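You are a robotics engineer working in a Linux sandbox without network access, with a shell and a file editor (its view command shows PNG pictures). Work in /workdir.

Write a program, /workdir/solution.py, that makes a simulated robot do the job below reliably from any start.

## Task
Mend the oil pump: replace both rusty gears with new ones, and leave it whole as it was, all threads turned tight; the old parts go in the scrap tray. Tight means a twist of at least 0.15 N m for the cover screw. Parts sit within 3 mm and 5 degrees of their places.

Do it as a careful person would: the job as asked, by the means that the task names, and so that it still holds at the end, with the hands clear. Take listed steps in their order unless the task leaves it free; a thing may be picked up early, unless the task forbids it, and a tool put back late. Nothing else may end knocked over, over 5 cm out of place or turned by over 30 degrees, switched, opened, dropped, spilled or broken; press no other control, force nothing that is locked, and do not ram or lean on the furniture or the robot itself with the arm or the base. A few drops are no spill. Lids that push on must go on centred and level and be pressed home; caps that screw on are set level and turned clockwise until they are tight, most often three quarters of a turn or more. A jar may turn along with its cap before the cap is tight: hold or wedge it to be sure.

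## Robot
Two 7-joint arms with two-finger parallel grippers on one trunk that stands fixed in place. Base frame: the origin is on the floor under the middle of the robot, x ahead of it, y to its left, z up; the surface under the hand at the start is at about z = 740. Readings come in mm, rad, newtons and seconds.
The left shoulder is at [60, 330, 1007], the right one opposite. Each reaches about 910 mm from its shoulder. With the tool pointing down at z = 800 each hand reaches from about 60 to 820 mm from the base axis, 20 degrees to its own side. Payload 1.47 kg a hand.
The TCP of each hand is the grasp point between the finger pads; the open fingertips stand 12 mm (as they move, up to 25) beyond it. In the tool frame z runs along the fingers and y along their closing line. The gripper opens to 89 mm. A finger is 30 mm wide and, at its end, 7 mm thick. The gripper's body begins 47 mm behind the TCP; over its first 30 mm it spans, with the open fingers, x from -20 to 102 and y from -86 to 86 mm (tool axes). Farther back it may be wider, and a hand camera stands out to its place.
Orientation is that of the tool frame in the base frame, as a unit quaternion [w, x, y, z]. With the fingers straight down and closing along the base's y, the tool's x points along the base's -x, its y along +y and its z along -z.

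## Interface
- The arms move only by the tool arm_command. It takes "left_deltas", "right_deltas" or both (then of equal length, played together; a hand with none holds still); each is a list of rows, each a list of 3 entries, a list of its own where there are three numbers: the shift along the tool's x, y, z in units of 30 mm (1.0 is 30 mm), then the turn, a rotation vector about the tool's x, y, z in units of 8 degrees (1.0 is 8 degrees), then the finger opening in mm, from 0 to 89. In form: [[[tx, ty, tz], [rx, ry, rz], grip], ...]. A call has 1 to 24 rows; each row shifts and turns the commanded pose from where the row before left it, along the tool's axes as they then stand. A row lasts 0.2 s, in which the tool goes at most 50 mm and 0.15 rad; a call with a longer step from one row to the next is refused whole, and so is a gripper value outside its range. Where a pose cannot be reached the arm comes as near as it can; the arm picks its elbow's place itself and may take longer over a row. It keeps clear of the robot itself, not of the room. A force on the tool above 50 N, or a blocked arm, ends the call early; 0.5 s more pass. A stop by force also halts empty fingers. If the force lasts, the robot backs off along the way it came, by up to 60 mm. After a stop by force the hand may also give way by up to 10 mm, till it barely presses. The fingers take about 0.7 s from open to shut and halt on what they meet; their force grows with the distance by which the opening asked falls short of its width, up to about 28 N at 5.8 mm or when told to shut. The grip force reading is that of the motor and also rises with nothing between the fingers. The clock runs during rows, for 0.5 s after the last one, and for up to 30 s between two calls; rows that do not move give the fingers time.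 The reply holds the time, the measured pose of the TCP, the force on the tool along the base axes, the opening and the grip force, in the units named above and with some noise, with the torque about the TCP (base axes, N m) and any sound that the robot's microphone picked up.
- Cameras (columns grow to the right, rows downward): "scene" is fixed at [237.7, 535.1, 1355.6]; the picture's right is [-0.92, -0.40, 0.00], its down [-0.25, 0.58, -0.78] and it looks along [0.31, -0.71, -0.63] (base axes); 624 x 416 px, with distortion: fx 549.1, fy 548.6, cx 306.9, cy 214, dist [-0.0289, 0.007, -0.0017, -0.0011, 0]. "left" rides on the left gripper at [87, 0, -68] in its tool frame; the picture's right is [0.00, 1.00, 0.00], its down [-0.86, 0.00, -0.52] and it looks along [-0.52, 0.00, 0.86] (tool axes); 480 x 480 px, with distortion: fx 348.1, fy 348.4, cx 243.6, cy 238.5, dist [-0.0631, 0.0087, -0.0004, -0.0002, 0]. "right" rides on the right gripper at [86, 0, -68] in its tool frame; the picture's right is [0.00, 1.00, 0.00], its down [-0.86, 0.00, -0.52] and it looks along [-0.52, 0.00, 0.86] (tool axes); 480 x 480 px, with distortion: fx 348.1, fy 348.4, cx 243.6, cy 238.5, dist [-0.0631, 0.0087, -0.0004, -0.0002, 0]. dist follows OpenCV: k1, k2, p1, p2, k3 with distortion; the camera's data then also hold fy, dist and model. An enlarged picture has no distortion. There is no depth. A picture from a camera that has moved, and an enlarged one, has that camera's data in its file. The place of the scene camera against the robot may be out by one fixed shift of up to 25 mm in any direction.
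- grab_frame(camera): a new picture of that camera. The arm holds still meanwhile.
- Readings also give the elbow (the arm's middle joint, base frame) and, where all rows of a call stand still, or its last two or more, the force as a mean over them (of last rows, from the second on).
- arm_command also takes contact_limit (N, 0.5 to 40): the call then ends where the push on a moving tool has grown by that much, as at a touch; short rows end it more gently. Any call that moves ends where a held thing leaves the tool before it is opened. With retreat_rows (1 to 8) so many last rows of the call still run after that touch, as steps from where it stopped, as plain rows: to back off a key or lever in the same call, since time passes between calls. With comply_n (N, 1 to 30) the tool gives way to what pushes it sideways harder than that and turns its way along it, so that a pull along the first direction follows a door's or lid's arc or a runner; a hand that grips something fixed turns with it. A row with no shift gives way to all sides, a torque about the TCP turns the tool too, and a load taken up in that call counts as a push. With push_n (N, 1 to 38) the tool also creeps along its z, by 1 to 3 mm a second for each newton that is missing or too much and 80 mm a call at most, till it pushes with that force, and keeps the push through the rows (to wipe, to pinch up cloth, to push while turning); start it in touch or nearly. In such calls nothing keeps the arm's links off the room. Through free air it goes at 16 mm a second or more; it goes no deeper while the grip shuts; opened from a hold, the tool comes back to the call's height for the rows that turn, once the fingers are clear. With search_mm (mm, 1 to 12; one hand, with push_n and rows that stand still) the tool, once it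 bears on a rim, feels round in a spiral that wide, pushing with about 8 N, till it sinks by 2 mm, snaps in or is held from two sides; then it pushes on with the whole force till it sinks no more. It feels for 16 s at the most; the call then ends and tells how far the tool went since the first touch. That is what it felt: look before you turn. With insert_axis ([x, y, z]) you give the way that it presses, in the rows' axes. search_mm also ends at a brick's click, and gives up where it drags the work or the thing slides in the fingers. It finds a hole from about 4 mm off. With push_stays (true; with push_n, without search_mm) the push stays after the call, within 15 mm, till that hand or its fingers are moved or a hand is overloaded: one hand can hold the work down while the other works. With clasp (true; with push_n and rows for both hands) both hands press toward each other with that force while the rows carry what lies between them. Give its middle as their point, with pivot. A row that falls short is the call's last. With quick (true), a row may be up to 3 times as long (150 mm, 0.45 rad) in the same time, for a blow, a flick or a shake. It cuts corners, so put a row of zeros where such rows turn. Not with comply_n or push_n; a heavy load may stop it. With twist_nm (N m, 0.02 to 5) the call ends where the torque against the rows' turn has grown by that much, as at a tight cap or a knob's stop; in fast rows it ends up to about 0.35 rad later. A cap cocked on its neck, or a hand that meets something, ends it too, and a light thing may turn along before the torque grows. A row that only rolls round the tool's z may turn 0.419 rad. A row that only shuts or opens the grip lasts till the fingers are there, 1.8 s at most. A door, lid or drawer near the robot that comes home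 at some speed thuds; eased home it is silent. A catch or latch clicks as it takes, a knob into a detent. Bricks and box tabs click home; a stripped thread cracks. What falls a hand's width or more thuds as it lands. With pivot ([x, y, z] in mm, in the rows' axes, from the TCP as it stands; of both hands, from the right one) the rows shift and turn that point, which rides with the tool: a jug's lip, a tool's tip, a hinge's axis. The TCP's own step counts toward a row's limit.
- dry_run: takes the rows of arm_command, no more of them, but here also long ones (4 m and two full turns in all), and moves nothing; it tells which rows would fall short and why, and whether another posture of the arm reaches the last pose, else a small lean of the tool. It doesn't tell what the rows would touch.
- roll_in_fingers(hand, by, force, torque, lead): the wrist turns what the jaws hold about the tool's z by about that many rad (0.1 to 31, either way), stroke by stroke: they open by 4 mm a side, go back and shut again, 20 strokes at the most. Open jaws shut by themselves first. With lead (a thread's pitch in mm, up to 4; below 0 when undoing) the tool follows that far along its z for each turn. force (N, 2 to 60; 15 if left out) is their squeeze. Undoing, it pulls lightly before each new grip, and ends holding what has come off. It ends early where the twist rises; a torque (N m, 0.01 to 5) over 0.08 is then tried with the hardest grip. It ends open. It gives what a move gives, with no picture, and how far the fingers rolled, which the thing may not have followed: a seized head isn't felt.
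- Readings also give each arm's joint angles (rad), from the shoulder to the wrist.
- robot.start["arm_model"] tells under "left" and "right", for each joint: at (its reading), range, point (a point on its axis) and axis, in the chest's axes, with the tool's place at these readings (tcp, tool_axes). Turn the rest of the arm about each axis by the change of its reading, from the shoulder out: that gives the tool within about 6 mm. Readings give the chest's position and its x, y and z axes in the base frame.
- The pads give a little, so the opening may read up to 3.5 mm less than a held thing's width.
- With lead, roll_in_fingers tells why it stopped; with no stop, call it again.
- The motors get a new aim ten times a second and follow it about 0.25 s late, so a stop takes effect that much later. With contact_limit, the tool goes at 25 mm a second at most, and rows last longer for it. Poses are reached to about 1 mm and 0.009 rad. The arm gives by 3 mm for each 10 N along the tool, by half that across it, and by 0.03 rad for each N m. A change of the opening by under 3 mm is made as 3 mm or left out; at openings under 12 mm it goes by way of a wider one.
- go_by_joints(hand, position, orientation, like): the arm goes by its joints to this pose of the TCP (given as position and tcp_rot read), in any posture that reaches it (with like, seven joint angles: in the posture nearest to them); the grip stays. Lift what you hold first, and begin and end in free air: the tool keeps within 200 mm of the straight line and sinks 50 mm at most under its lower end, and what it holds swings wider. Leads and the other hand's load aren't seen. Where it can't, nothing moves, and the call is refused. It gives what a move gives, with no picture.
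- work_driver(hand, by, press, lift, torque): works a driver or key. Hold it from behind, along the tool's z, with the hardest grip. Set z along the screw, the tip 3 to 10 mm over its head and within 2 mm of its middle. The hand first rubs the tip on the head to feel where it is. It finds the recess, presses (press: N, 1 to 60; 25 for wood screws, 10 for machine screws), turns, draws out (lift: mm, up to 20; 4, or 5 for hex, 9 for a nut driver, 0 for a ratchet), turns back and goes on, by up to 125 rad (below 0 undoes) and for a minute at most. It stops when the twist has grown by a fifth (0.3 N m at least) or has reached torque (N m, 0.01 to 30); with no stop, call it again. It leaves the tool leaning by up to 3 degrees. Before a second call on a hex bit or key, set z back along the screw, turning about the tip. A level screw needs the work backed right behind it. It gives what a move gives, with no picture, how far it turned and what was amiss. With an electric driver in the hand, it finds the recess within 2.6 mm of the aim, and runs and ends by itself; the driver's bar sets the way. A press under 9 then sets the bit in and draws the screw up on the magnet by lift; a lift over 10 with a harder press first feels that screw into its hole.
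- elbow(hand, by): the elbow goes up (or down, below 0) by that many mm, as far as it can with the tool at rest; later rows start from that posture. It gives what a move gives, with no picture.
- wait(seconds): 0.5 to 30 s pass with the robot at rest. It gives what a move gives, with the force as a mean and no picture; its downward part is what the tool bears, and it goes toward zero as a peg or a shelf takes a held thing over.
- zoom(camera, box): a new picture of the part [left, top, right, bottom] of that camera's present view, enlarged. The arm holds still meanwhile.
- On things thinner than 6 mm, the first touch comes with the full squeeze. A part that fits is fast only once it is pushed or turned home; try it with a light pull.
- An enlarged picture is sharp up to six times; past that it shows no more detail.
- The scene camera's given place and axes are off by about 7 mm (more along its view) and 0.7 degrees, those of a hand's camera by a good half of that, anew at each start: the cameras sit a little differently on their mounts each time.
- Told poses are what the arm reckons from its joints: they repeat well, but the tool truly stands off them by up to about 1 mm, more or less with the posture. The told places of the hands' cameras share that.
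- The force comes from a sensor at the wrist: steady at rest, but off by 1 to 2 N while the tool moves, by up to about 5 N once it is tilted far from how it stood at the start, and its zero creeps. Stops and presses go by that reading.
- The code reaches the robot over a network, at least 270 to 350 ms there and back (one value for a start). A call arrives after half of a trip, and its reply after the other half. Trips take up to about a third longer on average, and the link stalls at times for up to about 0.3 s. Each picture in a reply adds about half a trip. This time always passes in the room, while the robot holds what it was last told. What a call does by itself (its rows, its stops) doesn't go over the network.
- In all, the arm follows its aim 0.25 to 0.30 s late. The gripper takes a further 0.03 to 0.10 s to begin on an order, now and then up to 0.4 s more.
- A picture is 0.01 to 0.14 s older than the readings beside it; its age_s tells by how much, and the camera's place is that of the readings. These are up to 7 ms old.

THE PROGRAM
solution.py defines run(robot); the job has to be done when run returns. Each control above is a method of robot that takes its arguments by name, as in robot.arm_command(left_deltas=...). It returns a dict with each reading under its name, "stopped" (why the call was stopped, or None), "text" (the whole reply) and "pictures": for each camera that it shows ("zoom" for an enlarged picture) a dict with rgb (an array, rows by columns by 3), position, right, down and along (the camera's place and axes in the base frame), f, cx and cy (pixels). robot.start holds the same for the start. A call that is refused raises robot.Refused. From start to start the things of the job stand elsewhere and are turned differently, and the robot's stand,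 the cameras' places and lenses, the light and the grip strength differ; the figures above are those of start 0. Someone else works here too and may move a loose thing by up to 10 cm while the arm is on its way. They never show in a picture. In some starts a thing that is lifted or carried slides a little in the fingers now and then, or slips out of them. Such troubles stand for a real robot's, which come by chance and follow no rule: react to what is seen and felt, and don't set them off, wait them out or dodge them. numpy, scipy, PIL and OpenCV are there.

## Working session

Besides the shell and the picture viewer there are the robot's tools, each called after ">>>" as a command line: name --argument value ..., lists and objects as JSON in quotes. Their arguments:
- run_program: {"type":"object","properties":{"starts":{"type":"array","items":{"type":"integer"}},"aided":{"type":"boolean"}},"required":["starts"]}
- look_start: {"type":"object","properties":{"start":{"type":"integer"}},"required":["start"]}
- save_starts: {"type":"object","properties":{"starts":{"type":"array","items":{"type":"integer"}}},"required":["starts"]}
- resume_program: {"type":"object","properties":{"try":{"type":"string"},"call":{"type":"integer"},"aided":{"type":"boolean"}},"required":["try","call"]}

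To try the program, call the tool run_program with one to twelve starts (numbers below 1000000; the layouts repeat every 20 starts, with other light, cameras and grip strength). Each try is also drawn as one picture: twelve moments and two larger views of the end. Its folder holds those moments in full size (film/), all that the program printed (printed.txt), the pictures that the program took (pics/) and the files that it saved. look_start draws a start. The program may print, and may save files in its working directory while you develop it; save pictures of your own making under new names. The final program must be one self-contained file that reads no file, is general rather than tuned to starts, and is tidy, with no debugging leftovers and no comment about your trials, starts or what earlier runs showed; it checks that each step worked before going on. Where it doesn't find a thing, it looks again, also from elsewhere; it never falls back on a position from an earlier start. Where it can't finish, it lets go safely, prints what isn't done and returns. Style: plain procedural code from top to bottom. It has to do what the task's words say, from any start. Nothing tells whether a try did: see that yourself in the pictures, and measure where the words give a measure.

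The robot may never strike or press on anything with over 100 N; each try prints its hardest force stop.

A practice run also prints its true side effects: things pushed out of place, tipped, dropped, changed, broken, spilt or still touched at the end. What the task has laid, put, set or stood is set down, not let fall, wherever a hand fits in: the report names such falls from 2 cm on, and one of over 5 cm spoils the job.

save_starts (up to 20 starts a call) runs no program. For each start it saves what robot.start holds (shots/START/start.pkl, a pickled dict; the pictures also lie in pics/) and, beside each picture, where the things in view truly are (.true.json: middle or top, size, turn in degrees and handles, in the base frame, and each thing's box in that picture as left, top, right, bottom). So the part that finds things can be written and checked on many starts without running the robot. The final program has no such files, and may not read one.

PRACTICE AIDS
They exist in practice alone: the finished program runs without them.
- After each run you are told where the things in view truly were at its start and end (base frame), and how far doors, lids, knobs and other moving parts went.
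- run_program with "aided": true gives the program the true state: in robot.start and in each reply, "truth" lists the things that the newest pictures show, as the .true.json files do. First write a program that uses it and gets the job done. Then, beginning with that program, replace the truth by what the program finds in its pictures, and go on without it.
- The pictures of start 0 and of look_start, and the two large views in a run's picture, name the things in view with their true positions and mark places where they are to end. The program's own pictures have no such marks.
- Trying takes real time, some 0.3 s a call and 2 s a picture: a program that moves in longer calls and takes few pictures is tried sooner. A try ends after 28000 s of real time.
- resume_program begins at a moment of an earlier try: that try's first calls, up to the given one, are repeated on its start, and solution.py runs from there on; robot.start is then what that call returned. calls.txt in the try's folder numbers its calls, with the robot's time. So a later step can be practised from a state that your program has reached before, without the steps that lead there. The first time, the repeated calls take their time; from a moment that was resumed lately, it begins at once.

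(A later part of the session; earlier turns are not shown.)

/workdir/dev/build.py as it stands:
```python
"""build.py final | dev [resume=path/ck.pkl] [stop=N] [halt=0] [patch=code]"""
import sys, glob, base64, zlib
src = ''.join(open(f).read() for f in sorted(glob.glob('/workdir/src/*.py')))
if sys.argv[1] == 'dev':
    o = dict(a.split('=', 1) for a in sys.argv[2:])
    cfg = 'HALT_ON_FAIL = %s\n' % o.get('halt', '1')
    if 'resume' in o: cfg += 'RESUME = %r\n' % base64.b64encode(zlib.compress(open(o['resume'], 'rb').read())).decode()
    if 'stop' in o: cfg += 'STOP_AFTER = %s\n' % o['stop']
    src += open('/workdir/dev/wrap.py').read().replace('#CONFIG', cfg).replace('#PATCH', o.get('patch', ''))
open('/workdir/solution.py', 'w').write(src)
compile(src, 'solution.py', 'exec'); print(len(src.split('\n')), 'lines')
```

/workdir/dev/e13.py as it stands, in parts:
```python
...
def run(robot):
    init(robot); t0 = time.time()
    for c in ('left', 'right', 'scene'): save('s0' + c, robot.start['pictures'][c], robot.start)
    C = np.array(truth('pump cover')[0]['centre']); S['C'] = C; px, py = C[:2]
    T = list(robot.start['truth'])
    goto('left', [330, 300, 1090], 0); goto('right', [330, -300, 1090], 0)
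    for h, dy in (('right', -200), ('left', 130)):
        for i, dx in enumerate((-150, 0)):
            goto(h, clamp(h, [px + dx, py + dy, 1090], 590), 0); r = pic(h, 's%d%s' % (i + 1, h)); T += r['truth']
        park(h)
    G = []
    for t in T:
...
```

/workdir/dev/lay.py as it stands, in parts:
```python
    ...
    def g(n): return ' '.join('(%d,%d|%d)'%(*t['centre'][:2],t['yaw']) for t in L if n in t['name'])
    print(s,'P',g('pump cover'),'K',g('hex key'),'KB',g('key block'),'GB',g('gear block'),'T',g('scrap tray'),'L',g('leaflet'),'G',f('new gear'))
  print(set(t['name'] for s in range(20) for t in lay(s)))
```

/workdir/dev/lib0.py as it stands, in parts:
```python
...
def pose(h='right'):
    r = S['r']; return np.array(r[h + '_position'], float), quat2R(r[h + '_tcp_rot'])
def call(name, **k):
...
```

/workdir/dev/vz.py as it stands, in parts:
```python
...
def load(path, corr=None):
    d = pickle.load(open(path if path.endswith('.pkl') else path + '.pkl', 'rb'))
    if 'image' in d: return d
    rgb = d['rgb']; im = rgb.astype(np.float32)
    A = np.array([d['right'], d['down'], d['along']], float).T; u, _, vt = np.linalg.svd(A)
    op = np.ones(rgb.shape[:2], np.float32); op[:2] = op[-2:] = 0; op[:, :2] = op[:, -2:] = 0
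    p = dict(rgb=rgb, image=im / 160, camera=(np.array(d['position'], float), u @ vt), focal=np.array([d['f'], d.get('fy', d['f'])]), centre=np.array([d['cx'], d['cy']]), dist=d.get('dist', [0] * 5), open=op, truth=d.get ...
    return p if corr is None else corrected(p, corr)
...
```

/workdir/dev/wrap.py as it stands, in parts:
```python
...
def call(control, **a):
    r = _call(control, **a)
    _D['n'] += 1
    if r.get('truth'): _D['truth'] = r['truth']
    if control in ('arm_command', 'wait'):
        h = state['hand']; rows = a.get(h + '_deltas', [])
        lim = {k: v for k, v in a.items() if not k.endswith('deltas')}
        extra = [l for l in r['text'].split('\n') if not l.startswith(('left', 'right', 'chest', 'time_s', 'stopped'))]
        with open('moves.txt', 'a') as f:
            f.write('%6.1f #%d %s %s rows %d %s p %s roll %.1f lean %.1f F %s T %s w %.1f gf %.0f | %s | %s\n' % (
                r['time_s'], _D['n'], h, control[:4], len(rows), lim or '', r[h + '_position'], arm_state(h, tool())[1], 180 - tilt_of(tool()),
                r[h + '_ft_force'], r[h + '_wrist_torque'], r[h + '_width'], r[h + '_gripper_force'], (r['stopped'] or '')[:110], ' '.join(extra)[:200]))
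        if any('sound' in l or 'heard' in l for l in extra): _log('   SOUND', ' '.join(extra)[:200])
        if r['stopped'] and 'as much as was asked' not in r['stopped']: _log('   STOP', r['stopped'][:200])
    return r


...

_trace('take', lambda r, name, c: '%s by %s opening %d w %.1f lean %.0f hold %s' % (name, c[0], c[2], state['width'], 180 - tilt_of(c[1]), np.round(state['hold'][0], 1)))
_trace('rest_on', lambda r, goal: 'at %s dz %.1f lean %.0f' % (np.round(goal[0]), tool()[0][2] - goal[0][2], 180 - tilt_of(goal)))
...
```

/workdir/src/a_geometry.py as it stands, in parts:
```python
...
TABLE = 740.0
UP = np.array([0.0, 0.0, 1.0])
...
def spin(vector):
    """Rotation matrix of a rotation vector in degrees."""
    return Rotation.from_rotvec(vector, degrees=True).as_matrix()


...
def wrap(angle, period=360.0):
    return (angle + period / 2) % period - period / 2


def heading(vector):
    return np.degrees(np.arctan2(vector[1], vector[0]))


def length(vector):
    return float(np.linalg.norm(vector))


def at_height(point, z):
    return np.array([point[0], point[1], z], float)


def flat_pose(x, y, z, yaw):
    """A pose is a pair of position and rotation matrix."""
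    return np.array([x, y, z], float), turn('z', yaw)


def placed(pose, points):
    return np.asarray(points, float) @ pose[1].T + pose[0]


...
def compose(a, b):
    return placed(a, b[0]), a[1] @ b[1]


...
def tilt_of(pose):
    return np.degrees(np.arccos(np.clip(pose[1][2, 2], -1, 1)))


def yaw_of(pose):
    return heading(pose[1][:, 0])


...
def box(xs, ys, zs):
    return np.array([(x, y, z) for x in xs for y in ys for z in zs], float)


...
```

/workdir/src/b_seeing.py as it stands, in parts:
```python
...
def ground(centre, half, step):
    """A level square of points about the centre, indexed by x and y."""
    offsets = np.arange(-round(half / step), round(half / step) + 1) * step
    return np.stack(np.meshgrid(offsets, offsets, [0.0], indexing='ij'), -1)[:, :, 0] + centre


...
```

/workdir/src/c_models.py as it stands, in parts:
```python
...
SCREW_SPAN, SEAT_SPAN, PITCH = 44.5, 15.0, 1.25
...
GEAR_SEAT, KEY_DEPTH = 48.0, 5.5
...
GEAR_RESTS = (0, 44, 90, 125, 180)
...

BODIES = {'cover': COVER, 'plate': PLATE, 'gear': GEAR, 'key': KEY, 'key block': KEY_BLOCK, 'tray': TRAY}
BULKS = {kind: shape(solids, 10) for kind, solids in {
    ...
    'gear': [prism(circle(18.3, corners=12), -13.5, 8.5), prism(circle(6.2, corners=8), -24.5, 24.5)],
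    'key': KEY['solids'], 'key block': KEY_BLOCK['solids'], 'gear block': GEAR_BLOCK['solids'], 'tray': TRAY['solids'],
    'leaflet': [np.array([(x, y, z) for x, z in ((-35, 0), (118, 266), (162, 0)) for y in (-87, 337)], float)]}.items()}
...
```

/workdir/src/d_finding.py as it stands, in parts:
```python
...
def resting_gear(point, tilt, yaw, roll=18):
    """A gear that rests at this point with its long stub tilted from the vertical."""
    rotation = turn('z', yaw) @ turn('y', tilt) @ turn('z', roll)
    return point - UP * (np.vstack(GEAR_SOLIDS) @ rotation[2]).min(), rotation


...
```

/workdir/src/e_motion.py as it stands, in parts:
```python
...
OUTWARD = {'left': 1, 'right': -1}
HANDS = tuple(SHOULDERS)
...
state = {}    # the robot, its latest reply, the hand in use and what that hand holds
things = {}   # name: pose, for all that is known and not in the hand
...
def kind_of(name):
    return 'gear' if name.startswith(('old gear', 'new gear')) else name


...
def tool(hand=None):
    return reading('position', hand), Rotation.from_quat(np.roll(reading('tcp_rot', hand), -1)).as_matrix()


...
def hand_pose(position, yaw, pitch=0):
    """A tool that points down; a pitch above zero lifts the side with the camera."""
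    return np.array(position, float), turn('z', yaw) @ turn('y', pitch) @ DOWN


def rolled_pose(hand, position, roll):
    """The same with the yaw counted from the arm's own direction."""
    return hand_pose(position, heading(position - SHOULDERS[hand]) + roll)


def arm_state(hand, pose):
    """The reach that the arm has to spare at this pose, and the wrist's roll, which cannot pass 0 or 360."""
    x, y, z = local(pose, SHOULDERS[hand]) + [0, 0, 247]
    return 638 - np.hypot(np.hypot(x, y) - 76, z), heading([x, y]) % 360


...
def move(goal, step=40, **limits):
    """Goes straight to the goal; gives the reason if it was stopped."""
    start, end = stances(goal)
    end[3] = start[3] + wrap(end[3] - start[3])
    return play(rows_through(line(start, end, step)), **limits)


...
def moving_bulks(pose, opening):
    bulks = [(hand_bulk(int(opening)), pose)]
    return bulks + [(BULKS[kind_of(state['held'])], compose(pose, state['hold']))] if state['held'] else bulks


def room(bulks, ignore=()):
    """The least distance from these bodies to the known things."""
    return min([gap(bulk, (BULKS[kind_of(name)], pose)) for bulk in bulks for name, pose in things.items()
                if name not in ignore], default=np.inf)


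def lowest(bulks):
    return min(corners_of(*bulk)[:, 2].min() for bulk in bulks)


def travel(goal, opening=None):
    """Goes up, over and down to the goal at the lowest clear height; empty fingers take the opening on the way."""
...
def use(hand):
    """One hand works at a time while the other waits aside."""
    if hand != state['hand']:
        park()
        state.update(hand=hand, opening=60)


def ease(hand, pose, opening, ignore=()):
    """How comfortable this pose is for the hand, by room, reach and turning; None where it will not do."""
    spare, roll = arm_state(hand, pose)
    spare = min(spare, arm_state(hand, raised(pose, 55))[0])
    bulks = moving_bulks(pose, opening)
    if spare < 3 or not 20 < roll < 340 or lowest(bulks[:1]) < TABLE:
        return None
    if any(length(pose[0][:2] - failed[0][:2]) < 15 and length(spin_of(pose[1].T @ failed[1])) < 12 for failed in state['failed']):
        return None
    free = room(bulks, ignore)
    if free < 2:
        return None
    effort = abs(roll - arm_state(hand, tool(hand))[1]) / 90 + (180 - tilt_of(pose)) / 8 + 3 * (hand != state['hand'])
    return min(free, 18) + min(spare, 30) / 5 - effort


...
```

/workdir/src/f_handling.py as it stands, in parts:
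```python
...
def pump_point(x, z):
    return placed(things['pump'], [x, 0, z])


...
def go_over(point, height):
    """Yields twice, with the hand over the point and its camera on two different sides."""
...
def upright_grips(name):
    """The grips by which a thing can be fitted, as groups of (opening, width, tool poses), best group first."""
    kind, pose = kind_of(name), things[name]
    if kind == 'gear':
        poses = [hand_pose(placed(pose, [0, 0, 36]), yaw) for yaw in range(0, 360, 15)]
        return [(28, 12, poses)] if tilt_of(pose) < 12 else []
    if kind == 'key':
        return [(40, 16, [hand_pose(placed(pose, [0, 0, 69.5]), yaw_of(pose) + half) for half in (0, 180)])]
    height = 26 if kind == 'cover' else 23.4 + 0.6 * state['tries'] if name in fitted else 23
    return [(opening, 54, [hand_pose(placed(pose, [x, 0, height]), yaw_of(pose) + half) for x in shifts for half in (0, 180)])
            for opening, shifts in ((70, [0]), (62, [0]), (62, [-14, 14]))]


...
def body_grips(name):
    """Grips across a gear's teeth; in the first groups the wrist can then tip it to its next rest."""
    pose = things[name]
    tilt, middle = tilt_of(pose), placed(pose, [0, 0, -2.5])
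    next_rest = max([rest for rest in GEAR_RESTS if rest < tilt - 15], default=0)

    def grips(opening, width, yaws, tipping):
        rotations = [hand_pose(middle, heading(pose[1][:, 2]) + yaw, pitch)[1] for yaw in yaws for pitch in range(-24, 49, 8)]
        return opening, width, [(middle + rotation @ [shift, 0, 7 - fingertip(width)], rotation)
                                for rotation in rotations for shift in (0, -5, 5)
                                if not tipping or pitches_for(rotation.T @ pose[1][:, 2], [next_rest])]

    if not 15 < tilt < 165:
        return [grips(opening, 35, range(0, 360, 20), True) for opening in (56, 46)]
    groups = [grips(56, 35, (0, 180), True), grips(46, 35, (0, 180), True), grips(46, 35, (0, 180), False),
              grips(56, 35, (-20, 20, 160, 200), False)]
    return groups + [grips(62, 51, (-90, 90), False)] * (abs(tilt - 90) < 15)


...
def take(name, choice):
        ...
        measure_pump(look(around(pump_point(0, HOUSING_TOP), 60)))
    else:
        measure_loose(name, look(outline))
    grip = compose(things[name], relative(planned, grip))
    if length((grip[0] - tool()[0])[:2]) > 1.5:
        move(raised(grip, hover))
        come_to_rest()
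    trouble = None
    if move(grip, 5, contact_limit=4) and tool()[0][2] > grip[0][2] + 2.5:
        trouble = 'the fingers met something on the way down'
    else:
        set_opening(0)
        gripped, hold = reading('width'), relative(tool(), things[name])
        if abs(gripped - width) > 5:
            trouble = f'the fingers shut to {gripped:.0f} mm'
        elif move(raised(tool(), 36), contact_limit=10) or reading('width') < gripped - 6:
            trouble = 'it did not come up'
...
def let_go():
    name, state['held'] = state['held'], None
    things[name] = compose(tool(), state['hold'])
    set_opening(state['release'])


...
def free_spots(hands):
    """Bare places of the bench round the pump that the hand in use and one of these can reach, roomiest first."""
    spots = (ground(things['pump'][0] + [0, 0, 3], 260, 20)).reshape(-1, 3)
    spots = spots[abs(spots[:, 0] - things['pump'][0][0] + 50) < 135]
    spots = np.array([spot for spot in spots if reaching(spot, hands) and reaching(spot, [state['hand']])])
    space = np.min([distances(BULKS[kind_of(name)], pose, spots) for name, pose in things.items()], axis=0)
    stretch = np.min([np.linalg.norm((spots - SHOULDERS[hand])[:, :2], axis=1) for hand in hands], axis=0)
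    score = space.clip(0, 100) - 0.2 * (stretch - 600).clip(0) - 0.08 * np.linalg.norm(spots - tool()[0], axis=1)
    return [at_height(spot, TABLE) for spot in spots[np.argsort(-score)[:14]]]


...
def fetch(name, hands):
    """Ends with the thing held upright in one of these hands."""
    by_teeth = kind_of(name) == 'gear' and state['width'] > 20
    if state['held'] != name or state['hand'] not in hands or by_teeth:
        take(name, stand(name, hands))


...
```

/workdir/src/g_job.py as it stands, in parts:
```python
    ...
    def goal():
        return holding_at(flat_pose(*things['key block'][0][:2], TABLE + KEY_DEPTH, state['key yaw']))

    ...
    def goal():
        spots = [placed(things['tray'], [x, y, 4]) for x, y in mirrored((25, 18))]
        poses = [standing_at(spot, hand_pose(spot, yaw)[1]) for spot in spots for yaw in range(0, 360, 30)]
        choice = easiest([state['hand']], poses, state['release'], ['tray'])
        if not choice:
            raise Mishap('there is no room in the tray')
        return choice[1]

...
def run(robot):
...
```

```bash
cd /workdir && cat > dev/stub.py <<'EOF'
# kinematic stub: tests planning and flow on the 20 layouts without pictures
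import sys, glob, time, pickle, types
sys.path.insert(0, '/workdir/dev'); from lay import lay
exec(''.join(open(f).read() for f in sorted(glob.glob('/workdir/src/*.py'))))
np.set_printoptions(suppress=True, precision=1)
class Refused(Exception): pass
class Stub:
    Refused = Refused
    def __init__(s, n):
        s.start = pickle.load(open(f'/workdir/shots/{n}/start.pkl', 'rb')); s.t = 0; s.calls = 0; s.minroom = []
        s.pose = {h: (np.array(s.start[h + '_position']), Rotation.from_quat(np.roll(s.start[h + '_tcp_rot'], -1)).as_matrix()) for h in HANDS}
        s.j7 = {h: s.start[h + '_joint angles'][6] for h in HANDS}; s.w = {h: 89 for h in HANDS}; s.obj = 0
    def reply(s, stopped=None):
        r = dict(time_s=s.t, stopped=stopped, text=''); s.calls += 1; s.t += 0.85
        for h in HANDS:
            r[h + '_position'] = s.pose[h][0].tolist(); r[h + '_tcp_rot'] = np.roll(Rotation.from_matrix(s.pose[h][1]).as_quat(), 1).tolist()
            r[h + '_width'] = s.w[h]; r[h + '_joint angles'] = [0] * 6 + [s.j7[h]]; r[h + '_wrist_torque'] = [0, 0, 0]; r[h + '_ft_force'] = [0, 0, 0]
        return r
    def wait(s, seconds): return s.reply()
    def arm_command(s, left_deltas=None, right_deltas=None, **k):
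        h = 'left' if left_deltas else 'right'; rows = left_deltas or right_deltas
        assert 1 <= len(rows) <= 24
        for t, w, g in rows:
            t, w = np.array(t) * 30, np.array(w) * 8
            assert length(t) <= 50, t
            assert length(w) <= (24 if length(t) + length(w[:2]) == 0 else 8.59), w
            r0 = arm_state(h, s.pose[h])[1]
            s.pose[h] = compose(s.pose[h], (t, spin(w))); s.t += max(0.2, length(t) / 25 if 'contact_limit' in k else 0)
            spare, r1 = arm_state(h, s.pose[h]); s.j7[h] += OUTWARD[h] * np.radians(wrap(r1 - r0))
            if spare < 0: print('   !! reach', spare, s.pose[h][0])
            if abs(s.j7[h]) > 3.4: print('   !! j7', s.j7[h], r1)
            s.w[h] = max(g, s.obj) if g == 0 else g
        return s.reply()
def look(points=None): state['robot'].t += 1.2
measure_pump = measure_hold = measure_loose = lambda *a: None
def inspect_gear(name, point):
    [0 for _ in go_over(point, 132)]
    p = things[name]; t = min(GEAR_RESTS, key=lambda r: abs(r - tilt_of(p)))
    things[name] = resting_gear(at_height(p[0], TABLE), t, heading(p[1][:, 2])); return True
_take = take
def take(name, choice):
    if choice:
        state['robot'].obj = choice[3]
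        if V: print('   take', name, choice[0], 'tilt %.0f' % tilt_of(things[name]), 'open', choice[2], 'lean %.0f' % (180 - tilt_of(choice[1])), 'room %.1f' % room(moving_bulks(choice[1], choice[2]), (name, 'pump') if name in fitted else (name,)), 'spare %.0f' % arm_state(choice[0], choice[1])[0])
    _take(name, choice)
def rest_on(goal):
    move(goal)
    if V: print('   put', state['held'], np.round((goal[0] - things['pump'][0])[:2]), 'lean %.0f' % (180 - tilt_of(goal)), 'room %.1f' % room(moving_bulks(goal, state['release'])), 'tilt %.0f' % tilt_of(compose(goal, state['hold'])))
    let_go()
def press_home(goal, *a): move(goal)
def settle(body, pose, *a): return 1, pose
def seated_gear(p, side): return 1, flat_pose(0, 0, 0, 0)
def undo_screw(side):
    fetch('key', [state['worker']])
    top = pump_point(side * SCREW_SPAN, 94); rotation = rolled_pose(state['hand'], top, 60)[1]
    travel((top + 18 * UP - rotation @ state['hold'][0], rotation))
    if V: print('   screw spare %.1f' % arm_state(state['hand'], tool())[0])
tighten_screw = undo_screw
def calibrate(worker): use(state['worker'] if worker else next(hand for hand in HANDS if hand != state['worker']))
def discover(name, pics): return 1, W[name]
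def find_things(): things.update({k: v for k, v in W.items() if 'new' not in k})
def find_new_gear(name): things[name] = W[name]; inspect_gear(name, W[name][0])
V = int(sys.argv[1]); rng = np.random.default_rng(int(sys.argv[2]))
for n in map(int, sys.argv[3:] or range(20)):
    L = lay(n); W = {}; g = 0
    for t in L:
        nm = {'pump cover': 'pump', 'hex key': 'key', 'key block': 'key block', 'gear block': 'gear block', 'scrap tray': 'tray'}.get(t['name'])
        if nm: W[nm] = flat_pose(*t['centre'][:2], TABLE + KEY_DEPTH * (nm == 'key'), t['yaw'])
        if t['name'] == 'new gear': g += 1; W['new gear %d' % g] = resting_gear(np.array([*t['centre'][:2], TABLE]), min(GEAR_RESTS, key=lambda r: abs(r - t['tilt'])), rng.uniform(0, 360))
    W.setdefault('tray', flat_pose(W['pump'][0][0] - 50, W['pump'][0][1] + 190, TABLE, -80))
    W['leaflet'] = flat_pose(W['pump'][0][0] + 178, W['pump'][0][1] - 125, TABLE, 0)
    t0 = time.time(); r = Stub(n); print('layout', n, end=' ' if not V else '\n'); run(r); print('     sim %.0f calls %d cpu %.0f' % (r.t, r.calls, time.time() - t0))
EOF
export OMP_NUM_THREADS=1; python3 dev/stub.py 1 0 0 11 6
```

```text
layout 0Traceback (most recent call last):
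  File "/workdir/dev/stub.py", line 72, in <module>
    t0 = time.time(); r = Stub(n); print('layout', n, end=' ' if not V else '\n'); run(r); print('     sim %.0f calls %d cpu %.0f' % (r.t, r.calls, time.time() - t0))
                                                                                   ~~~^^^
  File "<string>", line 1385, in run
  File "<string>", line 1343, in attempt
  File "<string>", line 1132, in stand_new_gear
  File "<string>", line 1007, in stand
  File "<string>", line 882, in body_grips
TypeError: can't multiply sequence by non-int of type 'numpy.bool'
```

```bash
cd /workdir && python3 - <<'EOF'
p='/workdir/src/f_handling.py'
s=open(p).read()
s=s.replace("    return groups + [grips(62, 51, (-90, 90), False)] * (abs(tilt - 90) < 15)\n","    return groups + [grips(62, 51, (-90, 90), False)] if abs(tilt - 90) < 15 else groups\n")
open(p,'w').write(s)
EOF
wc -l src/*; export OMP_NUM_THREADS=1; python3 dev/stub.py 1 0 0 11 6
```

```text
  161 src/a_geometry.py
  152 src/b_seeing.py
   81 src/c_models.py
   94 src/d_finding.py
  245 src/e_motion.py
  299 src/f_handling.py
  357 src/g_job.py
 1389 total
layout 0
   take new gear 1 right tilt 90 open 56 lean 8 room 9.0 spare 171
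   put new gear 1 [-180.  215.] lean 8 room 43.0 tilt 90
   take new gear 1 right tilt 90 open 56 lean 24 room 46.2 spare 268
   put new gear 1 [-178.  123.] lean 22 room 20.4 tilt 44
   take new gear 1 right tilt 44 open 56 lean 24 room 54.0 spare 354
   put new gear 1 [-179.   81.] lean 20 room 20.6 tilt 0
Setback: no hand has room to take the new gear 2.
Setback: no hand has room to take the new gear 2.
Setback: no hand has room to take the new gear 2.
Setback: no hand has room to take the new gear 2.
Setback: no hand has room to take the new gear 2.
Setback: no hand has room to take the new gear 2.
Setback: no hand has room to take the new gear 2.
Not done: stand new gear 2 upright; take the key; undo the first screw; undo the second screw; put the key back; take the cover off; take the wear plate off; look at the old gears; put the first old gear in the tray; put the second old gear in the tray; fit the first new gear; fit the second new gear; fit the wear plate; fit the cover; take the key again; tighten the first screw; tighten the second screw; put the key away.
     sim 92 calls 34 cpu 16
layout 11
   take new gear 1 left tilt 0 open 56 lean 16 room 19.7 spare 10
   put new gear 1 [-190.  120.] lean 16 room 50.4 tilt 0
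   take new gear 2 left tilt 125 open 56 lean 8 room 10.4 spare 147
   put new gear 2 [-155.    0.] lean 43 room 20.8 tilt 90
   take new gear 2 left tilt 90 open 56 lean 0 room 16.7 spare 179
   put new gear 2 [-195.  -31.] lean 46 room 33.6 tilt 44
   take new gear 2 left tilt 44 open 56 lean 0 room 24.6 spare 188
   put new gear 2 [-154.  -12.] lean 44 room 20.7 tilt 0
   take key left tilt 0 open 40 lean 0 room 11.3 spare 52
   screw spare 48.5
   screw spare 9.7
   take cover left tilt 0 open 70 lean 0 room 8.2 spare 48
   put cover [-180.  260.] lean 0 room 26.1 tilt 0
   take plate left tilt 0 open 70 lean 0 room 16.1 spare 49
   put plate [ 60. 260.] lean 0 room 12.7 tilt 0
   take old gear 1 left tilt 0 open 28 lean 0 room 2.5 spare 55
   put old gear 1 [-63. 162.] lean 0 room -0.0 tilt 0
   take old gear 2 left tilt 0 open 28 lean 0 room 63.8 spare 42
   put old gear 2 [-37. 218.] lean 0 room -0.0 tilt 0
   take new gear 1 left tilt 0 open 28 lean 0 room 38.9 spare 264
   take new gear 2 left tilt 0 open 28 lean 0 room 35.0 spare 160
   take plate left tilt 0 open 70 lean 0 room 12.3 spare 63
   take cover left tilt 0 open 70 lean 0 room 26.7 spare 302
   take key left tilt 0 open 40 lean 0 room 11.3 spare 52
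   screw spare 48.5
   screw spare 9.7
The pump is mended.
     sim 330 calls 129 cpu 13
layout 6
   take new gear 2 right tilt 125 open 56 lean 16 room 20.6 spare 126
   put new gear 2 [-193.  140.] lean 19 room 100.5 tilt 90
   take new gear 2 right tilt 90 open 56 lean 0 room 51.8 spare 139
   put new gear 2 [-189.  175.] lean 46 room 65.9 tilt 44
   take new gear 2 right tilt 44 open 56 lean 0 room 54.0 spare 119
   put new gear 2 [-194.   52.] lean 44 room 44.0 tilt 0
   take key right tilt 0 open 40 lean 0 room 11.3 spare 208
   screw spare 28.3
   screw spare 62.7
   take cover right tilt 0 open 70 lean 0 room 8.2 spare 65
   put cover [-180.  200.] lean 0 room 24.0 tilt 0
   take plate right tilt 0 open 70 lean 0 room 16.1 spare 66
   put plate [ -40. -260.] lean 0 room 23.3 tilt 0
   take old gear 1 right tilt 0 open 28 lean 0 room 2.5 spare 60
   put old gear 1 [-120.  -20.] lean 0 room 17.7 tilt 0
   take old gear 1 left tilt 0 open 28 lean 0 room 17.7 spare 82
   put old gear 1 [ 32. 220.] lean 0 room 0.0 tilt 0
   take old gear 2 right tilt 0 open 28 lean 0 room 41.2 spare 72
   put old gear 2 [-120.  100.] lean 0 room 26.8 tilt 0
   take old gear 2 left tilt 0 open 28 lean 0 room 26.8 spare 155
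   put old gear 2 [ -2. 168.] lean 0 room 0.0 tilt 0
   take new gear 1 right tilt 0 open 28 lean 0 room 35.7 spare 40
   take new gear 2 right tilt 0 open 28 lean 0 room 63.0 spare 192
   take plate right tilt 0 open 70 lean 0 room 27.7 spare 164
   take cover right tilt 0 open 70 lean 0 room 43.0 spare 98
   take key right tilt 0 open 40 lean 0 room 11.3 spare 208
   screw spare 28.3
   screw spare 62.7
The pump is mended.
     sim 346 calls 139 cpu 13
```

```bash
cd /workdir && python3 - <<'EOF'
p='/workdir/src/f_handling.py'
s=open(p).read()
s=s.replace("""        poses = [hand_pose(placed(pose, [0, 0, 36]), yaw) for yaw in range(0, 360, 15)]
""","""        yaws = yaw_of(things['pump']) + np.array([0, 180]) if name in fitted else range(0, 360, 15)
        poses = [hand_pose(placed(pose, [0, 0, 36]), yaw) for yaw in yaws]
""")
s=s.replace("""                                for rotation in rotations for shift in (0, -5, 5)
""","""                                for rotation in rotations for shift in ((0,) if opening > 50 else (0, -6, 6))
""")
s=s.replace("""    spots = (ground(things['pump'][0] + [0, 0, 3], 260, 20)).reshape(-1, 3)
    spots = spots[abs(spots[:, 0] - things['pump'][0][0] + 50) < 135]
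""","""    spots = things['pump'][0] + box(range(-175, 80, 18), range(-234, 250, 18), [3])
""")
open(p,'w').write(s)
p='/workdir/src/e_motion.py'
s=open(p).read()
s=s.replace("""    bulks = moving_bulks(pose, opening)
    if spare < 3 or not 20 < roll < 340 or lowest(bulks[:1]) < TABLE:
""","""    bulks, lean = moving_bulks(pose, opening), 180 - tilt_of(pose)
    if spare < 3 or not 20 < roll < 340 or lowest(bulks[:1]) < TABLE + lean / 10:
""")
s=s.replace("(180 - tilt_of(pose)) / 8 + 3 *","lean / 8 + 3 *")
open(p,'w').write(s)
EOF
export OMP_NUM_THREADS=1; python3 dev/stub.py 0 0 1 12 16 18; python3 dev/build.py dev
```

```text
layout 1 The pump is mended.
     sim 237 calls 97 cpu 8
layout 12 The pump is mended.
     sim 210 calls 87 cpu 6
layout 16 The pump is mended.
     sim 223 calls 90 cpu 7
layout 18 Setback: no hand has room to take the new gear 1.
Setback: no hand has room to take the new gear 1.
Setback: no hand has room to take the new gear 1.
Setback: no hand has room to take the new gear 1.
Setback: no hand has room to take the new gear 1.
Setback: no hand has room to take the new gear 1.
Setback: no hand has room to take the new gear 1.
Not done: stand new gear 1 upright; stand new gear 2 upright; take the key; undo the first screw; undo the second screw; put the key back; take the cover off; take the wear plate off; look at the old gears; put the first old gear in the tray; put the second old gear in the tray; fit the first new gear; fit the second new gear; fit the wear plate; fit the cover; take the key again; tighten the first screw; tighten the second screw; put the key away.
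     sim 18 calls 7 cpu 5
1552 lines
```

>>> run_program --starts '[1,12,16,18]' --aided true

```text
start 1: the program ran to its end; ended at 504 s after 243 calls; force stops 0; side effects: none; picture: runs/017_start1/film.png
truly, at the start (base frame, mm): new gear middle [516.0, 70.0, 764.0], turned -173.0 degrees; new gear middle [698.0, -70.0, 764.0], turned 180.0 degrees; wear plate middle [600.0, 80.0, 799.0], turned -90.0 degrees; pump cover middle [600.0, 80.0, 817.0], turned -90.0 degrees; cover screw middle [600.0, 124.0, 806.0], turned -90.0 degrees; cover screw middle [600.0, 36.0, 806.0], turned -90.0 degrees; scrap tray top [589.0, 287.0, 744.0], turned -75.0 degrees; hex key middle [452.0, -98.0, 788.0], turned -96.0 degrees; key block middle [452.0, -98.0, 760.0], turned -96.0 degrees; gear block middle [590.0, -95.0, 755.0], turned -90.0 degrees; scrap tray middle [589.0, 287.0, 755.0], turned -75.0 degrees
truly, at the end (base frame, mm): new gear middle [516.0, 70.0, 764.0], turned -173.0 degrees; new gear middle [426.0, 224.0, 764.0], turned -120.0 degrees; wear plate middle [600.0, 80.0, 799.0], turned -90.0 degrees; pump cover middle [600.0, 80.0, 817.0], turned -90.0 degrees; cover screw middle [600.0, 124.0, 806.0], turned -90.0 degrees; cover screw middle [600.0, 36.0, 807.0], turned 168.0 degrees; scrap tray top [589.0, 287.0, 744.0], turned -75.0 degrees; gear block middle [590.0, -95.0, 755.0], turned -90.0 degrees; hex key middle [453.0, -98.0, 788.0], turned -96.0 degrees; scrap tray middle [589.0, 287.0, 755.0], turned -75.0 degrees; key block middle [453.0, -98.0, 760.0], turned -96.0 degrees; leaflet middle [873.0, 197.0, 873.0], turned -93.0 degrees; silver bearing shell middle [622.0, 490.0, 760.0], turned 180.0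 degrees; copper bearing shell middle [578.0, 490.0, 760.0], turned 180.0 degrees
.0, 760.0], -96.0, 0), ('hex key', [451.0, -97.0, 835.0], -97.0, 1)]
 401.9 #176    measure_loose key block KEY_BLOCK pic [37] share 0.80 [453.6, -97.1, 739.2] yaw -96.1 tilt 0.0 n   0.0s
 401.9 #176         truth [('key block', [452.0, -98.0, 760.0], -96.0, 0), ('hex key', [451.0, -97.0, 835.0], -97.0, 1)]
 410.8 #179    press_home key calls 3 off [ 0.4  0.1 -0.3] lean 0.2 F [0.3 0.2 0.3]
 412.1 #180 == step 12 lay_aside ('cover',) real 736
 416.7 #183    measure_pump  PUMP_COVERED pic [38] share 0.72 [601.0, 80.9, 739.9] yaw -90.0 tilt 0.0 n   0.1s
 416.7 #183         truth [('wear plate', [600.0, 80.0, 799.0], -90.0, 0), ('pump cover', [600.0, 80.0, 817.0], -90.0, 0)]
Setback: could not take the cover: it did not come up.
 429.3 #192    measure_pump  PUMP_COVERED pic [39] share 0.72 [601.1, 80.5, 739.9] yaw -90.0 tilt 0.0 n   0.1s
 429.3 #192         truth [('wear plate', [600.0, 80.0, 799.0], -90.0, 0), ('pump cover', [600.0, 80.0, 817.0], -90.0, 0)]
Setback: could not take the cover: it did not come up.
 442.3 #201    measure_pump  PUMP_COVERED pic [40] share 0.72 [601.0, 80.9, 739.9] yaw -90.0 tilt 0.0 n   0.0s
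 442.3 #201         truth [('wear plate', [600.0, 80.0, 799.0], -90.0, 0), ('pump cover', [600.0, 80.0, 817.0], -90.0, 0)]
Setback: could not take the cover: it did not come up.
 455.2 #210    measure_pump  PUMP_COVERED pic [41] share 0.74 [601.0, 80.8, 739.9] yaw -90.0 tilt 0.0 n   0.0s
 455.2 #210         truth [('wear plate', [600.0, 80.0, 799.0], -90.0, 0), ('pump cover', [600.0, 80.0, 817.0], -90.0, 0)]
Setback: could not take the cover: it did not come up.
 468.3 #219    measure_pump  PUMP_COVERED pic [42] share 0.73 [601.1, 80.7, 739.9] yaw -90.0 tilt 0.0 n   0.0s
 468.3 #219         truth [('wear plate', [600.0, 80.0, 799.0], -90.0, 0), ('pump cover', [600.0, 80.0, 817.0], -90.0, 0)]
Setback: could not take the cover: it did not come up.
 480.8 #228    measure_pump  PUMP_COVERED pic [43] share 0.73 [601.1, 80.5, 739.8] yaw -90.0 tilt 0.0 n   0.1s
 480.8 #228         truth [('wear plate', [600.0, 80.0, 799.0], -90.0, 0), ('pump cover', [600.0, 80.0, 817.0], -90.0, 0)]
Setback: could not take the cover: it did not come up.
 493.7 #237    measure_pump  PUMP_COVERED pic [44] share 0.72 [600.9, 81.0, 739.9] yaw -90.0 tilt 0.0 n   0.1s
 493.7 #237         truth [('wear plate', [600.0, 80.0, 799.0], -90.0, 0), ('pump cover', [600.0, 80.0, 817.0], -90.0, 0)]
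Setback: could not take the cover: it did not come up.
HALT
 504.0 #243 END real 1033

start 12: the program ran to its end; ended at 444 s after 189 calls; force stops 0; side effects: op key is still touched; picture: runs/017_start12/film.png
truly, at the start (base frame, mm): new gear middle [584.0, 78.0, 764.0], turned 119.0 degrees; new gear middle [579.0, 9.0, 764.0], turned -105.0 degrees; wear plate middle [500.0, 80.0, 799.0], turned -90.0 degrees; pump cover middle [500.0, 80.0, 817.0], turned -90.0 degrees; cover screw middle [500.0, 124.0, 806.0], turned -90.0 degrees; cover screw middle [500.0, 36.0, 806.0], turned -90.0 degrees; scrap tray top [575.0, 230.0, 744.0], turned -82.0 degrees; hex key middle [353.0, -40.0, 788.0], turned -128.0 degrees; gear block middle [490.0, -95.0, 755.0], turned -90.0 degrees; copper bearing shell middle [478.0, 490.0, 760.0], turned 180.0 degrees; silver bearing shell middle [522.0, 490.0, 760.0], turned 180.0 degrees; key block middle [353.0, -40.0, 760.0], turned -128.0 degrees; shell board middle [500.0, 525.0, 751.0], turned -180.0 degrees; rod flange nut middle [390.0, 510.0, 746.0], turned -73.0 degrees; short wrist pin middle [500.0, 565.0, 757.0], turned -90.0 degrees; scrap tray middle [575.0, 230.0, 755.0], turned -82.0 degrees
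truly, at the end (base frame, mm): new gear middle [584.0, 78.0, 764.0], turned 119.0 degrees; new gear middle [579.0, 9.0, 764.0], turned -105.0 degrees; wear plate middle [500.0, 80.0, 799.0], turned -90.0 degrees; pump cover middle [500.0, 80.0, 817.0], turned -90.0 degrees; cover screw middle [500.0, 125.0, 807.0], turned 152.0 degrees; cover screw middle [500.0, 36.0, 806.0], turned -90.0 degrees; scrap tray top [575.0, 230.0, 744.0], turned -82.0 degrees; hex key middle [499.0, 122.0, 884.0], turned -176.0 degrees; scrap tray middle [575.0, 230.0, 755.0], turned -82.0 degrees; key block middle [352.0, -40.0, 760.0], turned -128.0 degrees; gear block middle [490.0, -95.0, 755.0], turned -90.0 degrees; leaflet middle [791.0, 9.0, 873.0], turned -83.0 degrees; copper bearing shell middle [478.0, 490.0, 760.0], turned 180.0 degrees; silver bearing shell middle [522.0, 490.0, 760.0], turned 180.0 degrees; shell board middle [500.0, 525.0, 751.0], turned -180.0 degrees; rod flange nut middle [390.0, 510.0, 746.0], turned -73.0 degrees
ew', [500.0, 125.0, 807.0], 152.0, 0), ('hex key', [500.0, 123.0, 869.0], -115.0, 0)]
 309.2 #139    next_bite z 895.2 F [0.3 0.5 0.1]
 319.0 #142    next_bite z 895.3 F [ 0.3 -0.2  0.1]
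 328.9 #145    next_bite z 895.4 F [-0.1 -0.1  0.2]
 338.7 #148    next_bite z 895.3 F [ 0.4 -0.2  0.2]
Setback: the screw has come up by only 5.2 mm.
 344.6 #153    measure_hold  KEY pic [28, 29] share 0.80 [499.3, 125.3, 849.0] yaw -115.8 tilt 0.4 n [-0.11, -0.01, 0.04, 0.01, -0.03, 0.0]  0.1s
 344.6 #153         truth [('cover screw', [500.0, 125.0, 807.0], 152.0, 0), ('hex key', [500.0, 125.0, 892.0], -116.0, 0)]
 344.6 #153    measure_pump  PUMP_COVERED pic [28] share 0.77 [499.3, 80.4, 739.8] yaw -90.0 tilt 0.0 n   0.1s
 344.6 #153         truth [('wear plate', [500.0, 80.0, 799.0], -90.0, 0), ('pump cover', [500.0, 80.0, 817.0], -90.0, 0)]
 351.6 #156    press_home key calls 3 off [ 0.4 -0.6  1.9] lean 0.0 F [ 0.8 -0.1 -0.1]
 351.6 #156    enter_socket  HEAD pic [29] share 0.80 [498.6, 123.9, 829.3] yaw 0.0 tilt 0.0 n   20.1s
 351.6 #156         truth [('cover screw', [500.0, 125.0, 807.0], 152.0, 0), ('hex key', [500.0, 122.0, 869.0], -116.0, 0)]
 361.0 #159    next_bite z 895.3 F [0.1 0.2 0.2]
 370.9 #162    next_bite z 895.4 F [ 0.  -0.2  0.4]
 380.6 #165    next_bite z 895.6 F [0.1 0.3 0.3]
 390.3 #168    next_bite z 895.5 F [ 0.1 -0.3  0.4]
Setback: the screw has come up by only 5.4 mm.
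 396.2 #173    measure_hold  KEY pic [30, 31] share 0.82 [499.7, 124.1, 850.0] yaw -115.7 tilt 0.5 n [0.02, -0.0, -0.01, -0.0, 0.0, -0.0]  0.1s
 396.2 #173         truth [('cover screw', [500.0, 125.0, 807.0], 152.0, 0), ('hex key', [500.0, 123.0, 893.0], -116.0, 0)]
 396.2 #173    measure_pump  PUMP_COVERED pic [30] share 0.77 [499.6, 80.3, 739.9] yaw -90.0 tilt 0.0 n   0.1s
 396.2 #173         truth [('wear plate', [500.0, 80.0, 799.0], -90.0, 0), ('pump cover', [500.0, 80.0, 817.0], -90.0, 0)]
 403.5 #176    press_home key calls 3 off [ 0.  -0.3  1.8] lean 0.0 F [0.5 0.4 0.4]
 403.5 #176    enter_socket  HEAD pic [31] share 0.80 [498.9, 123.8, 829.3] yaw 0.0 tilt 0.0 n   25.8s
 403.5 #176         truth [('cover screw', [500.0, 125.0, 807.0], 152.0, 0), ('hex key', [499.0, 123.0, 869.0], -115.0, 0)]
 412.9 #179    next_bite z 895.4 F [ 0.  -0.1  0.4]
 422.7 #182    next_bite z 895.4 F [-0.1  0.1  0.5]
 432.4 #185    next_bite z 895.4 F [0.1 0.1 0. ]
 442.2 #188    next_bite z 895.1 F [ 0.4 -0.1 -0.2]
Setback: the screw has come up by only 5.0 mm.
HALT
 443.5 #189 END real 877

start 16: the program ran to its end; ended at 662 s after 264 calls; force stops 0; side effects: op key is still touched; picture: runs/017_start16/film.png
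truly, at the start (base frame, mm): new gear middle [419.0, -161.0, 764.0], turned 3.0 degrees; new gear middle [655.0, -297.0, 764.0], turned 159.0 degrees; wear plate middle [500.0, -70.0, 799.0], turned -90.0 degrees; pump cover middle [500.0, -70.0, 817.0], turned -90.0 degrees; cover screw middle [500.0, -26.0, 806.0], turned -90.0 degrees; cover screw middle [500.0, -114.0, 806.0], turned -90.0 degrees; scrap tray top [491.0, 88.0, 744.0], turned -117.0 degrees; scrap tray middle [491.0, 88.0, 755.0], turned -117.0 degrees; hex key middle [310.0, -149.0, 788.0], turned -76.0 degrees; copper bearing shell middle [478.0, 340.0, 760.0], turned 180.0 degrees; silver bearing shell middle [522.0, 340.0, 760.0], turned 180.0 degrees; rod flange nut middle [390.0, 360.0, 746.0], turned -73.0 degrees; key block middle [310.0, -149.0, 760.0], turned -76.0 degrees; shell board middle [500.0, 375.0, 751.0], turned -180.0 degrees; gear block middle [561.0, -258.0, 755.0], turned -64.0 degrees; short wrist pin middle [500.0, 415.0, 757.0], turned -90.0 degrees
truly, at the end (base frame, mm): new gear middle [419.0, -161.0, 764.0], turned 3.0 degrees; new gear middle [655.0, -297.0, 764.0], turned 159.0 degrees; wear plate middle [500.0, -70.0, 799.0], turned -90.0 degrees; pump cover middle [500.0, -70.0, 817.0], turned -90.0 degrees; cover screw middle [500.0, -26.0, 814.0], turned -26.0 degrees; cover screw middle [500.0, -114.0, 807.0], turned -157.0 degrees; scrap tray top [491.0, 88.0, 744.0], turned -117.0 degrees; hex key middle [499.0, -117.0, 884.0], turned 56.0 degrees; gear block middle [561.0, -258.0, 755.0], turned -64.0 degrees; key block middle [311.0, -148.0, 760.0], turned -77.0 degrees; scrap tray middle [491.0, 88.0, 755.0], turned -117.0 degrees; leaflet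 middle [813.0, -66.0, 873.0], turned -93.0 degrees; rod flange nut middle [390.0, 420.0, 746.0], turned -90.0 degrees; rod flange nut middle [390.0, 360.0, 746.0], turned -73.0 degrees; copper bearing shell middle [478.0, 340.0, 760.0], turned 180.0 degrees; short wrist pin middle [500.0, 415.0, 757.0], turned -90.0 degrees
.7, 829.0] yaw 0.0 tilt 0.0 n   24.2s
 527.9 #214         truth [('cover screw', [500.0, -114.0, 806.0], -90.0, 0), ('hex key', [501.0, -117.0, 868.0], 115.0, 1)]
 537.4 #217    next_bite z 895.3 F [-0.4 -0.2  0.5]
 547.5 #220    next_bite z 895.2 F [-0.5 -0.3  0.7]
 557.5 #223    next_bite z 895.4 F [-0.6 -0.3  0.5]
 567.3 #226    next_bite z 895.5 F [-0.7  0.   0.7]
 577.4 #229    next_bite z 895.3 F [-0.5 -0.1  0.3]
Setback: the screw has come up by only 4.2 mm.
 582.2 #234    measure_hold  KEY pic [32, 33] share 0.73 [498.9, -115.3, 847.7] yaw 56.4 tilt 1.0 n [0.05, 0.03, -0.07, -0.02, 0.01, 0.04]  0.1s
 582.2 #234         truth [('cover screw', [500.0, -114.0, 806.0], -90.0, 0), ('hex key', [499.0, -116.0, 890.0], 56.0, 1)]
 582.2 #234    measure_pump  PUMP_COVERED pic [32] share 0.67 [498.8, -69.9, 739.8] yaw -89.7 tilt 0.0 n   0.0s
 582.2 #234         truth [('wear plate', [500.0, -70.0, 799.0], -90.0, 0), ('pump cover', [500.0, -70.0, 817.0], -90.0, 0)]
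 589.2 #237    press_home key calls 3 off [ 0.8  1.5 -0.9] lean 0.0 F [0.5 2.4 1.3]
 589.2 #237    enter_socket  HEAD pic [33] share 0.83 [498.3, -115.3, 828.8] yaw 0.0 tilt 0.0 n   19.6s
 589.2 #237         truth [('cover screw', [500.0, -114.0, 806.0], -90.0, 0), ('hex key', [500.0, -115.0, 866.0], 56.0, 1)]
 598.6 #240    next_bite z 896.3 F [-0.6 -0.2  0.2]
Setback: the key did not go back into the screw.
 612.9 #248    measure_hold  KEY pic [34, 35] share 0.71 [499.3, -113.7, 849.8] yaw 56.4 tilt 0.9 n [-0.11, 0.16, 0.03, -0.13, -0.05, 0.02]  0.1s
 612.9 #248         truth [('cover screw', [500.0, -114.0, 807.0], -157.0, 0), ('hex key', [500.0, -115.0, 893.0], 56.0, 0)]
 612.9 #248    measure_pump  PUMP_COVERED pic [34] share 0.67 [498.9, -69.9, 740.0] yaw -89.7 tilt 0.0 n   0.0s
 612.9 #248         truth [('wear plate', [500.0, -70.0, 799.0], -90.0, 0), ('pump cover', [500.0, -70.0, 817.0], -90.0, 0)]
 620.3 #251    press_home key calls 3 off [ 0.3 -0.4  1.3] lean 0.0 F [-0.5 -0.3  0.6]
 620.3 #251    enter_socket  HEAD pic [35] share 0.81 [498.2, -115.5, 830.1] yaw -0.0 tilt 0.0 n   23.4s
 620.3 #251         truth [('cover screw', [500.0, -114.0, 807.0], -157.0, 0), ('hex key', [499.0, -117.0, 869.0], 56.0, 0)]
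 630.2 #254    next_bite z 896.5 F [-0.4  0.2  0.7]
 640.4 #257    next_bite z 896.6 F [-0.4 -0.2  0.6]
 650.5 #260    next_bite z 896.4 F [-0.6 -0.1  0.4]
 660.5 #263    next_bite z 896.3 F [-0.4 -0.3  0.5]
Setback: the screw has come up by only 5.2 mm.
HALT
 661.9 #264 END real 1401

start 18: the program ran to its end; ended at 622 s after 298 calls; force stops 0; side effects: none; picture: runs/017_start18/film.png
truly, at the start (base frame, mm): new gear middle [511.0, -178.0, 761.0], turned 10.0 degrees; new gear middle [471.0, -348.0, 758.0], turned 152.0 degrees; wear plate middle [550.0, -70.0, 799.0], turned -90.0 degrees; pump cover middle [550.0, -70.0, 817.0], turned -90.0 degrees; cover screw middle [550.0, -26.0, 806.0], turned -90.0 degrees; cover screw middle [550.0, -114.0, 806.0], turned -90.0 degrees; scrap tray top [486.0, 70.0, 744.0], turned -75.0 degrees; hex key middle [367.0, -283.0, 788.0], turned -79.0 degrees; key block middle [367.0, -283.0, 760.0], turned -79.0 degrees; scrap tray middle [486.0, 70.0, 755.0], turned -75.0 degrees; gear block middle [534.0, -264.0, 755.0], turned -117.0 degrees; copper bearing shell middle [528.0, 340.0, 760.0], turned 180.0 degrees; rod flange nut middle [440.0, 360.0, 746.0], turned -73.0 degrees; silver bearing shell middle [572.0, 340.0, 760.0], turned 180.0 degrees; shell board middle [550.0, 375.0, 751.0], turned -180.0 degrees; rod flange nut middle [440.0, 420.0, 746.0], turned -90.0 degrees
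truly, at the end (base frame, mm): new gear middle [375.0, -70.0, 764.0], turned 56.0 degrees; new gear middle [393.0, -161.0, 764.0], turned -180.0 degrees; wear plate middle [550.0, -70.0, 799.0], turned -90.0 degrees; pump cover middle [551.0, -70.0, 817.0], turned -90.0 degrees; cover screw middle [550.0, -25.0, 810.0], turned -149.0 degrees; cover screw middle [550.0, -114.0, 814.0], turned 28.0 degrees; scrap tray top [486.0, 70.0, 744.0], turned -75.0 degrees; scrap tray middle [486.0, 70.0, 755.0], turned -75.0 degrees; gear block middle [534.0, -264.0, 755.0], turned -116.0 degrees; leaflet middle [796.0, -109.0, 873.0], turned -97.0 degrees; hex key middle [367.0, -282.0, 788.0], turned -79.0 degrees; key block middle [367.0, -283.0, 760.0], turned -79.0 degrees; rod flange nut middle [440.0, 420.0, 746.0], turned -90.0 degrees; rod flange nut middle [440.0, 360.0, 746.0], turned -73.0 degrees; copper bearing shell middle [528.0, 340.0, 760.0], turned 180.0 degrees; short wrist pin middle [550.0, 415.0, 757.0], turned -90.0 degrees
ex key', [367.0, -283.0, 838.0], -79.0, 1)]
 518.6 #231    measure_loose key block KEY_BLOCK pic [44] share 0.83 [366.9, -282.9, 739.3] yaw -78.6 tilt 0.0 n   0.0s
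 518.6 #231         truth [('key block', [367.0, -283.0, 760.0], -79.0, 0), ('hex key', [367.0, -283.0, 838.0], -79.0, 1)]
 527.5 #234    press_home key calls 3 off [ 0.1  0.1 -0.4] lean 0.7 F [0.4 0.2 1.5]
 528.9 #235 == step 12 lay_aside ('cover',) real 1030
 534.2 #238    measure_pump  PUMP_COVERED pic [45] share 0.73 [549.9, -70.0, 739.9] yaw -90.0 tilt 0.0 n   0.1s
 534.2 #238         truth [('wear plate', [550.0, -70.0, 799.0], -90.0, 0), ('pump cover', [550.0, -70.0, 817.0], -90.0, 0)]
Setback: could not take the cover: it did not come up.
 547.0 #247    measure_pump  PUMP_COVERED pic [46] share 0.73 [550.3, -70.8, 739.6] yaw -90.1 tilt 0.0 n   0.1s
 547.0 #247         truth [('wear plate', [550.0, -70.0, 799.0], -90.0, 0), ('pump cover', [550.0, -71.0, 817.0], -90.0, 0)]
Setback: could not take the cover: it did not come up.
 559.6 #256    measure_pump  PUMP_COVERED pic [47] share 0.70 [550.3, -70.5, 739.8] yaw -90.1 tilt 0.0 n   0.1s
 559.6 #256         truth [('wear plate', [550.0, -70.0, 799.0], -90.0, 0), ('pump cover', [550.0, -71.0, 817.0], -90.0, 0)]
Setback: could not take the cover: it did not come up.
 572.8 #265    measure_pump  PUMP_COVERED pic [48] share 0.62 [550.4, -70.0, 740.0] yaw -90.1 tilt 0.0 n   0.1s
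 572.8 #265         truth [('wear plate', [550.0, -70.0, 799.0], -90.0, 0), ('pump cover', [551.0, -70.0, 817.0], -90.0, 0)]
Setback: could not take the cover: it did not come up.
 585.7 #274    measure_pump  PUMP_COVERED pic [49] share 0.61 [550.3, -69.9, 740.1] yaw -90.3 tilt 0.0 n   0.0s
 585.7 #274         truth [('wear plate', [550.0, -70.0, 799.0], -90.0, 0), ('pump cover', [551.0, -70.0, 817.0], -90.0, 0)]
Setback: could not take the cover: it did not come up.
 598.5 #283    measure_pump  PUMP_COVERED pic [50] share 0.59 [550.6, -69.7, 740.0] yaw -90.4 tilt 0.0 n   0.1s
 598.5 #283         truth [('wear plate', [550.0, -70.0, 799.0], -90.0, 0), ('pump cover', [551.0, -70.0, 817.0], -90.0, 0)]
Setback: could not take the cover: it did not come up.
 611.0 #292    measure_pump  PUMP_COVERED pic [51] share 0.59 [550.6, -69.8, 740.0] yaw -90.4 tilt 0.0 n   0.0s
 611.0 #292         truth [('wear plate', [550.0, -70.0, 799.0], -90.0, 0), ('pump cover', [551.0, -70.0, 817.0], -90.0, 0)]
Setback: could not take the cover: it did not come up.
HALT
 621.9 #298 END real 1207
```

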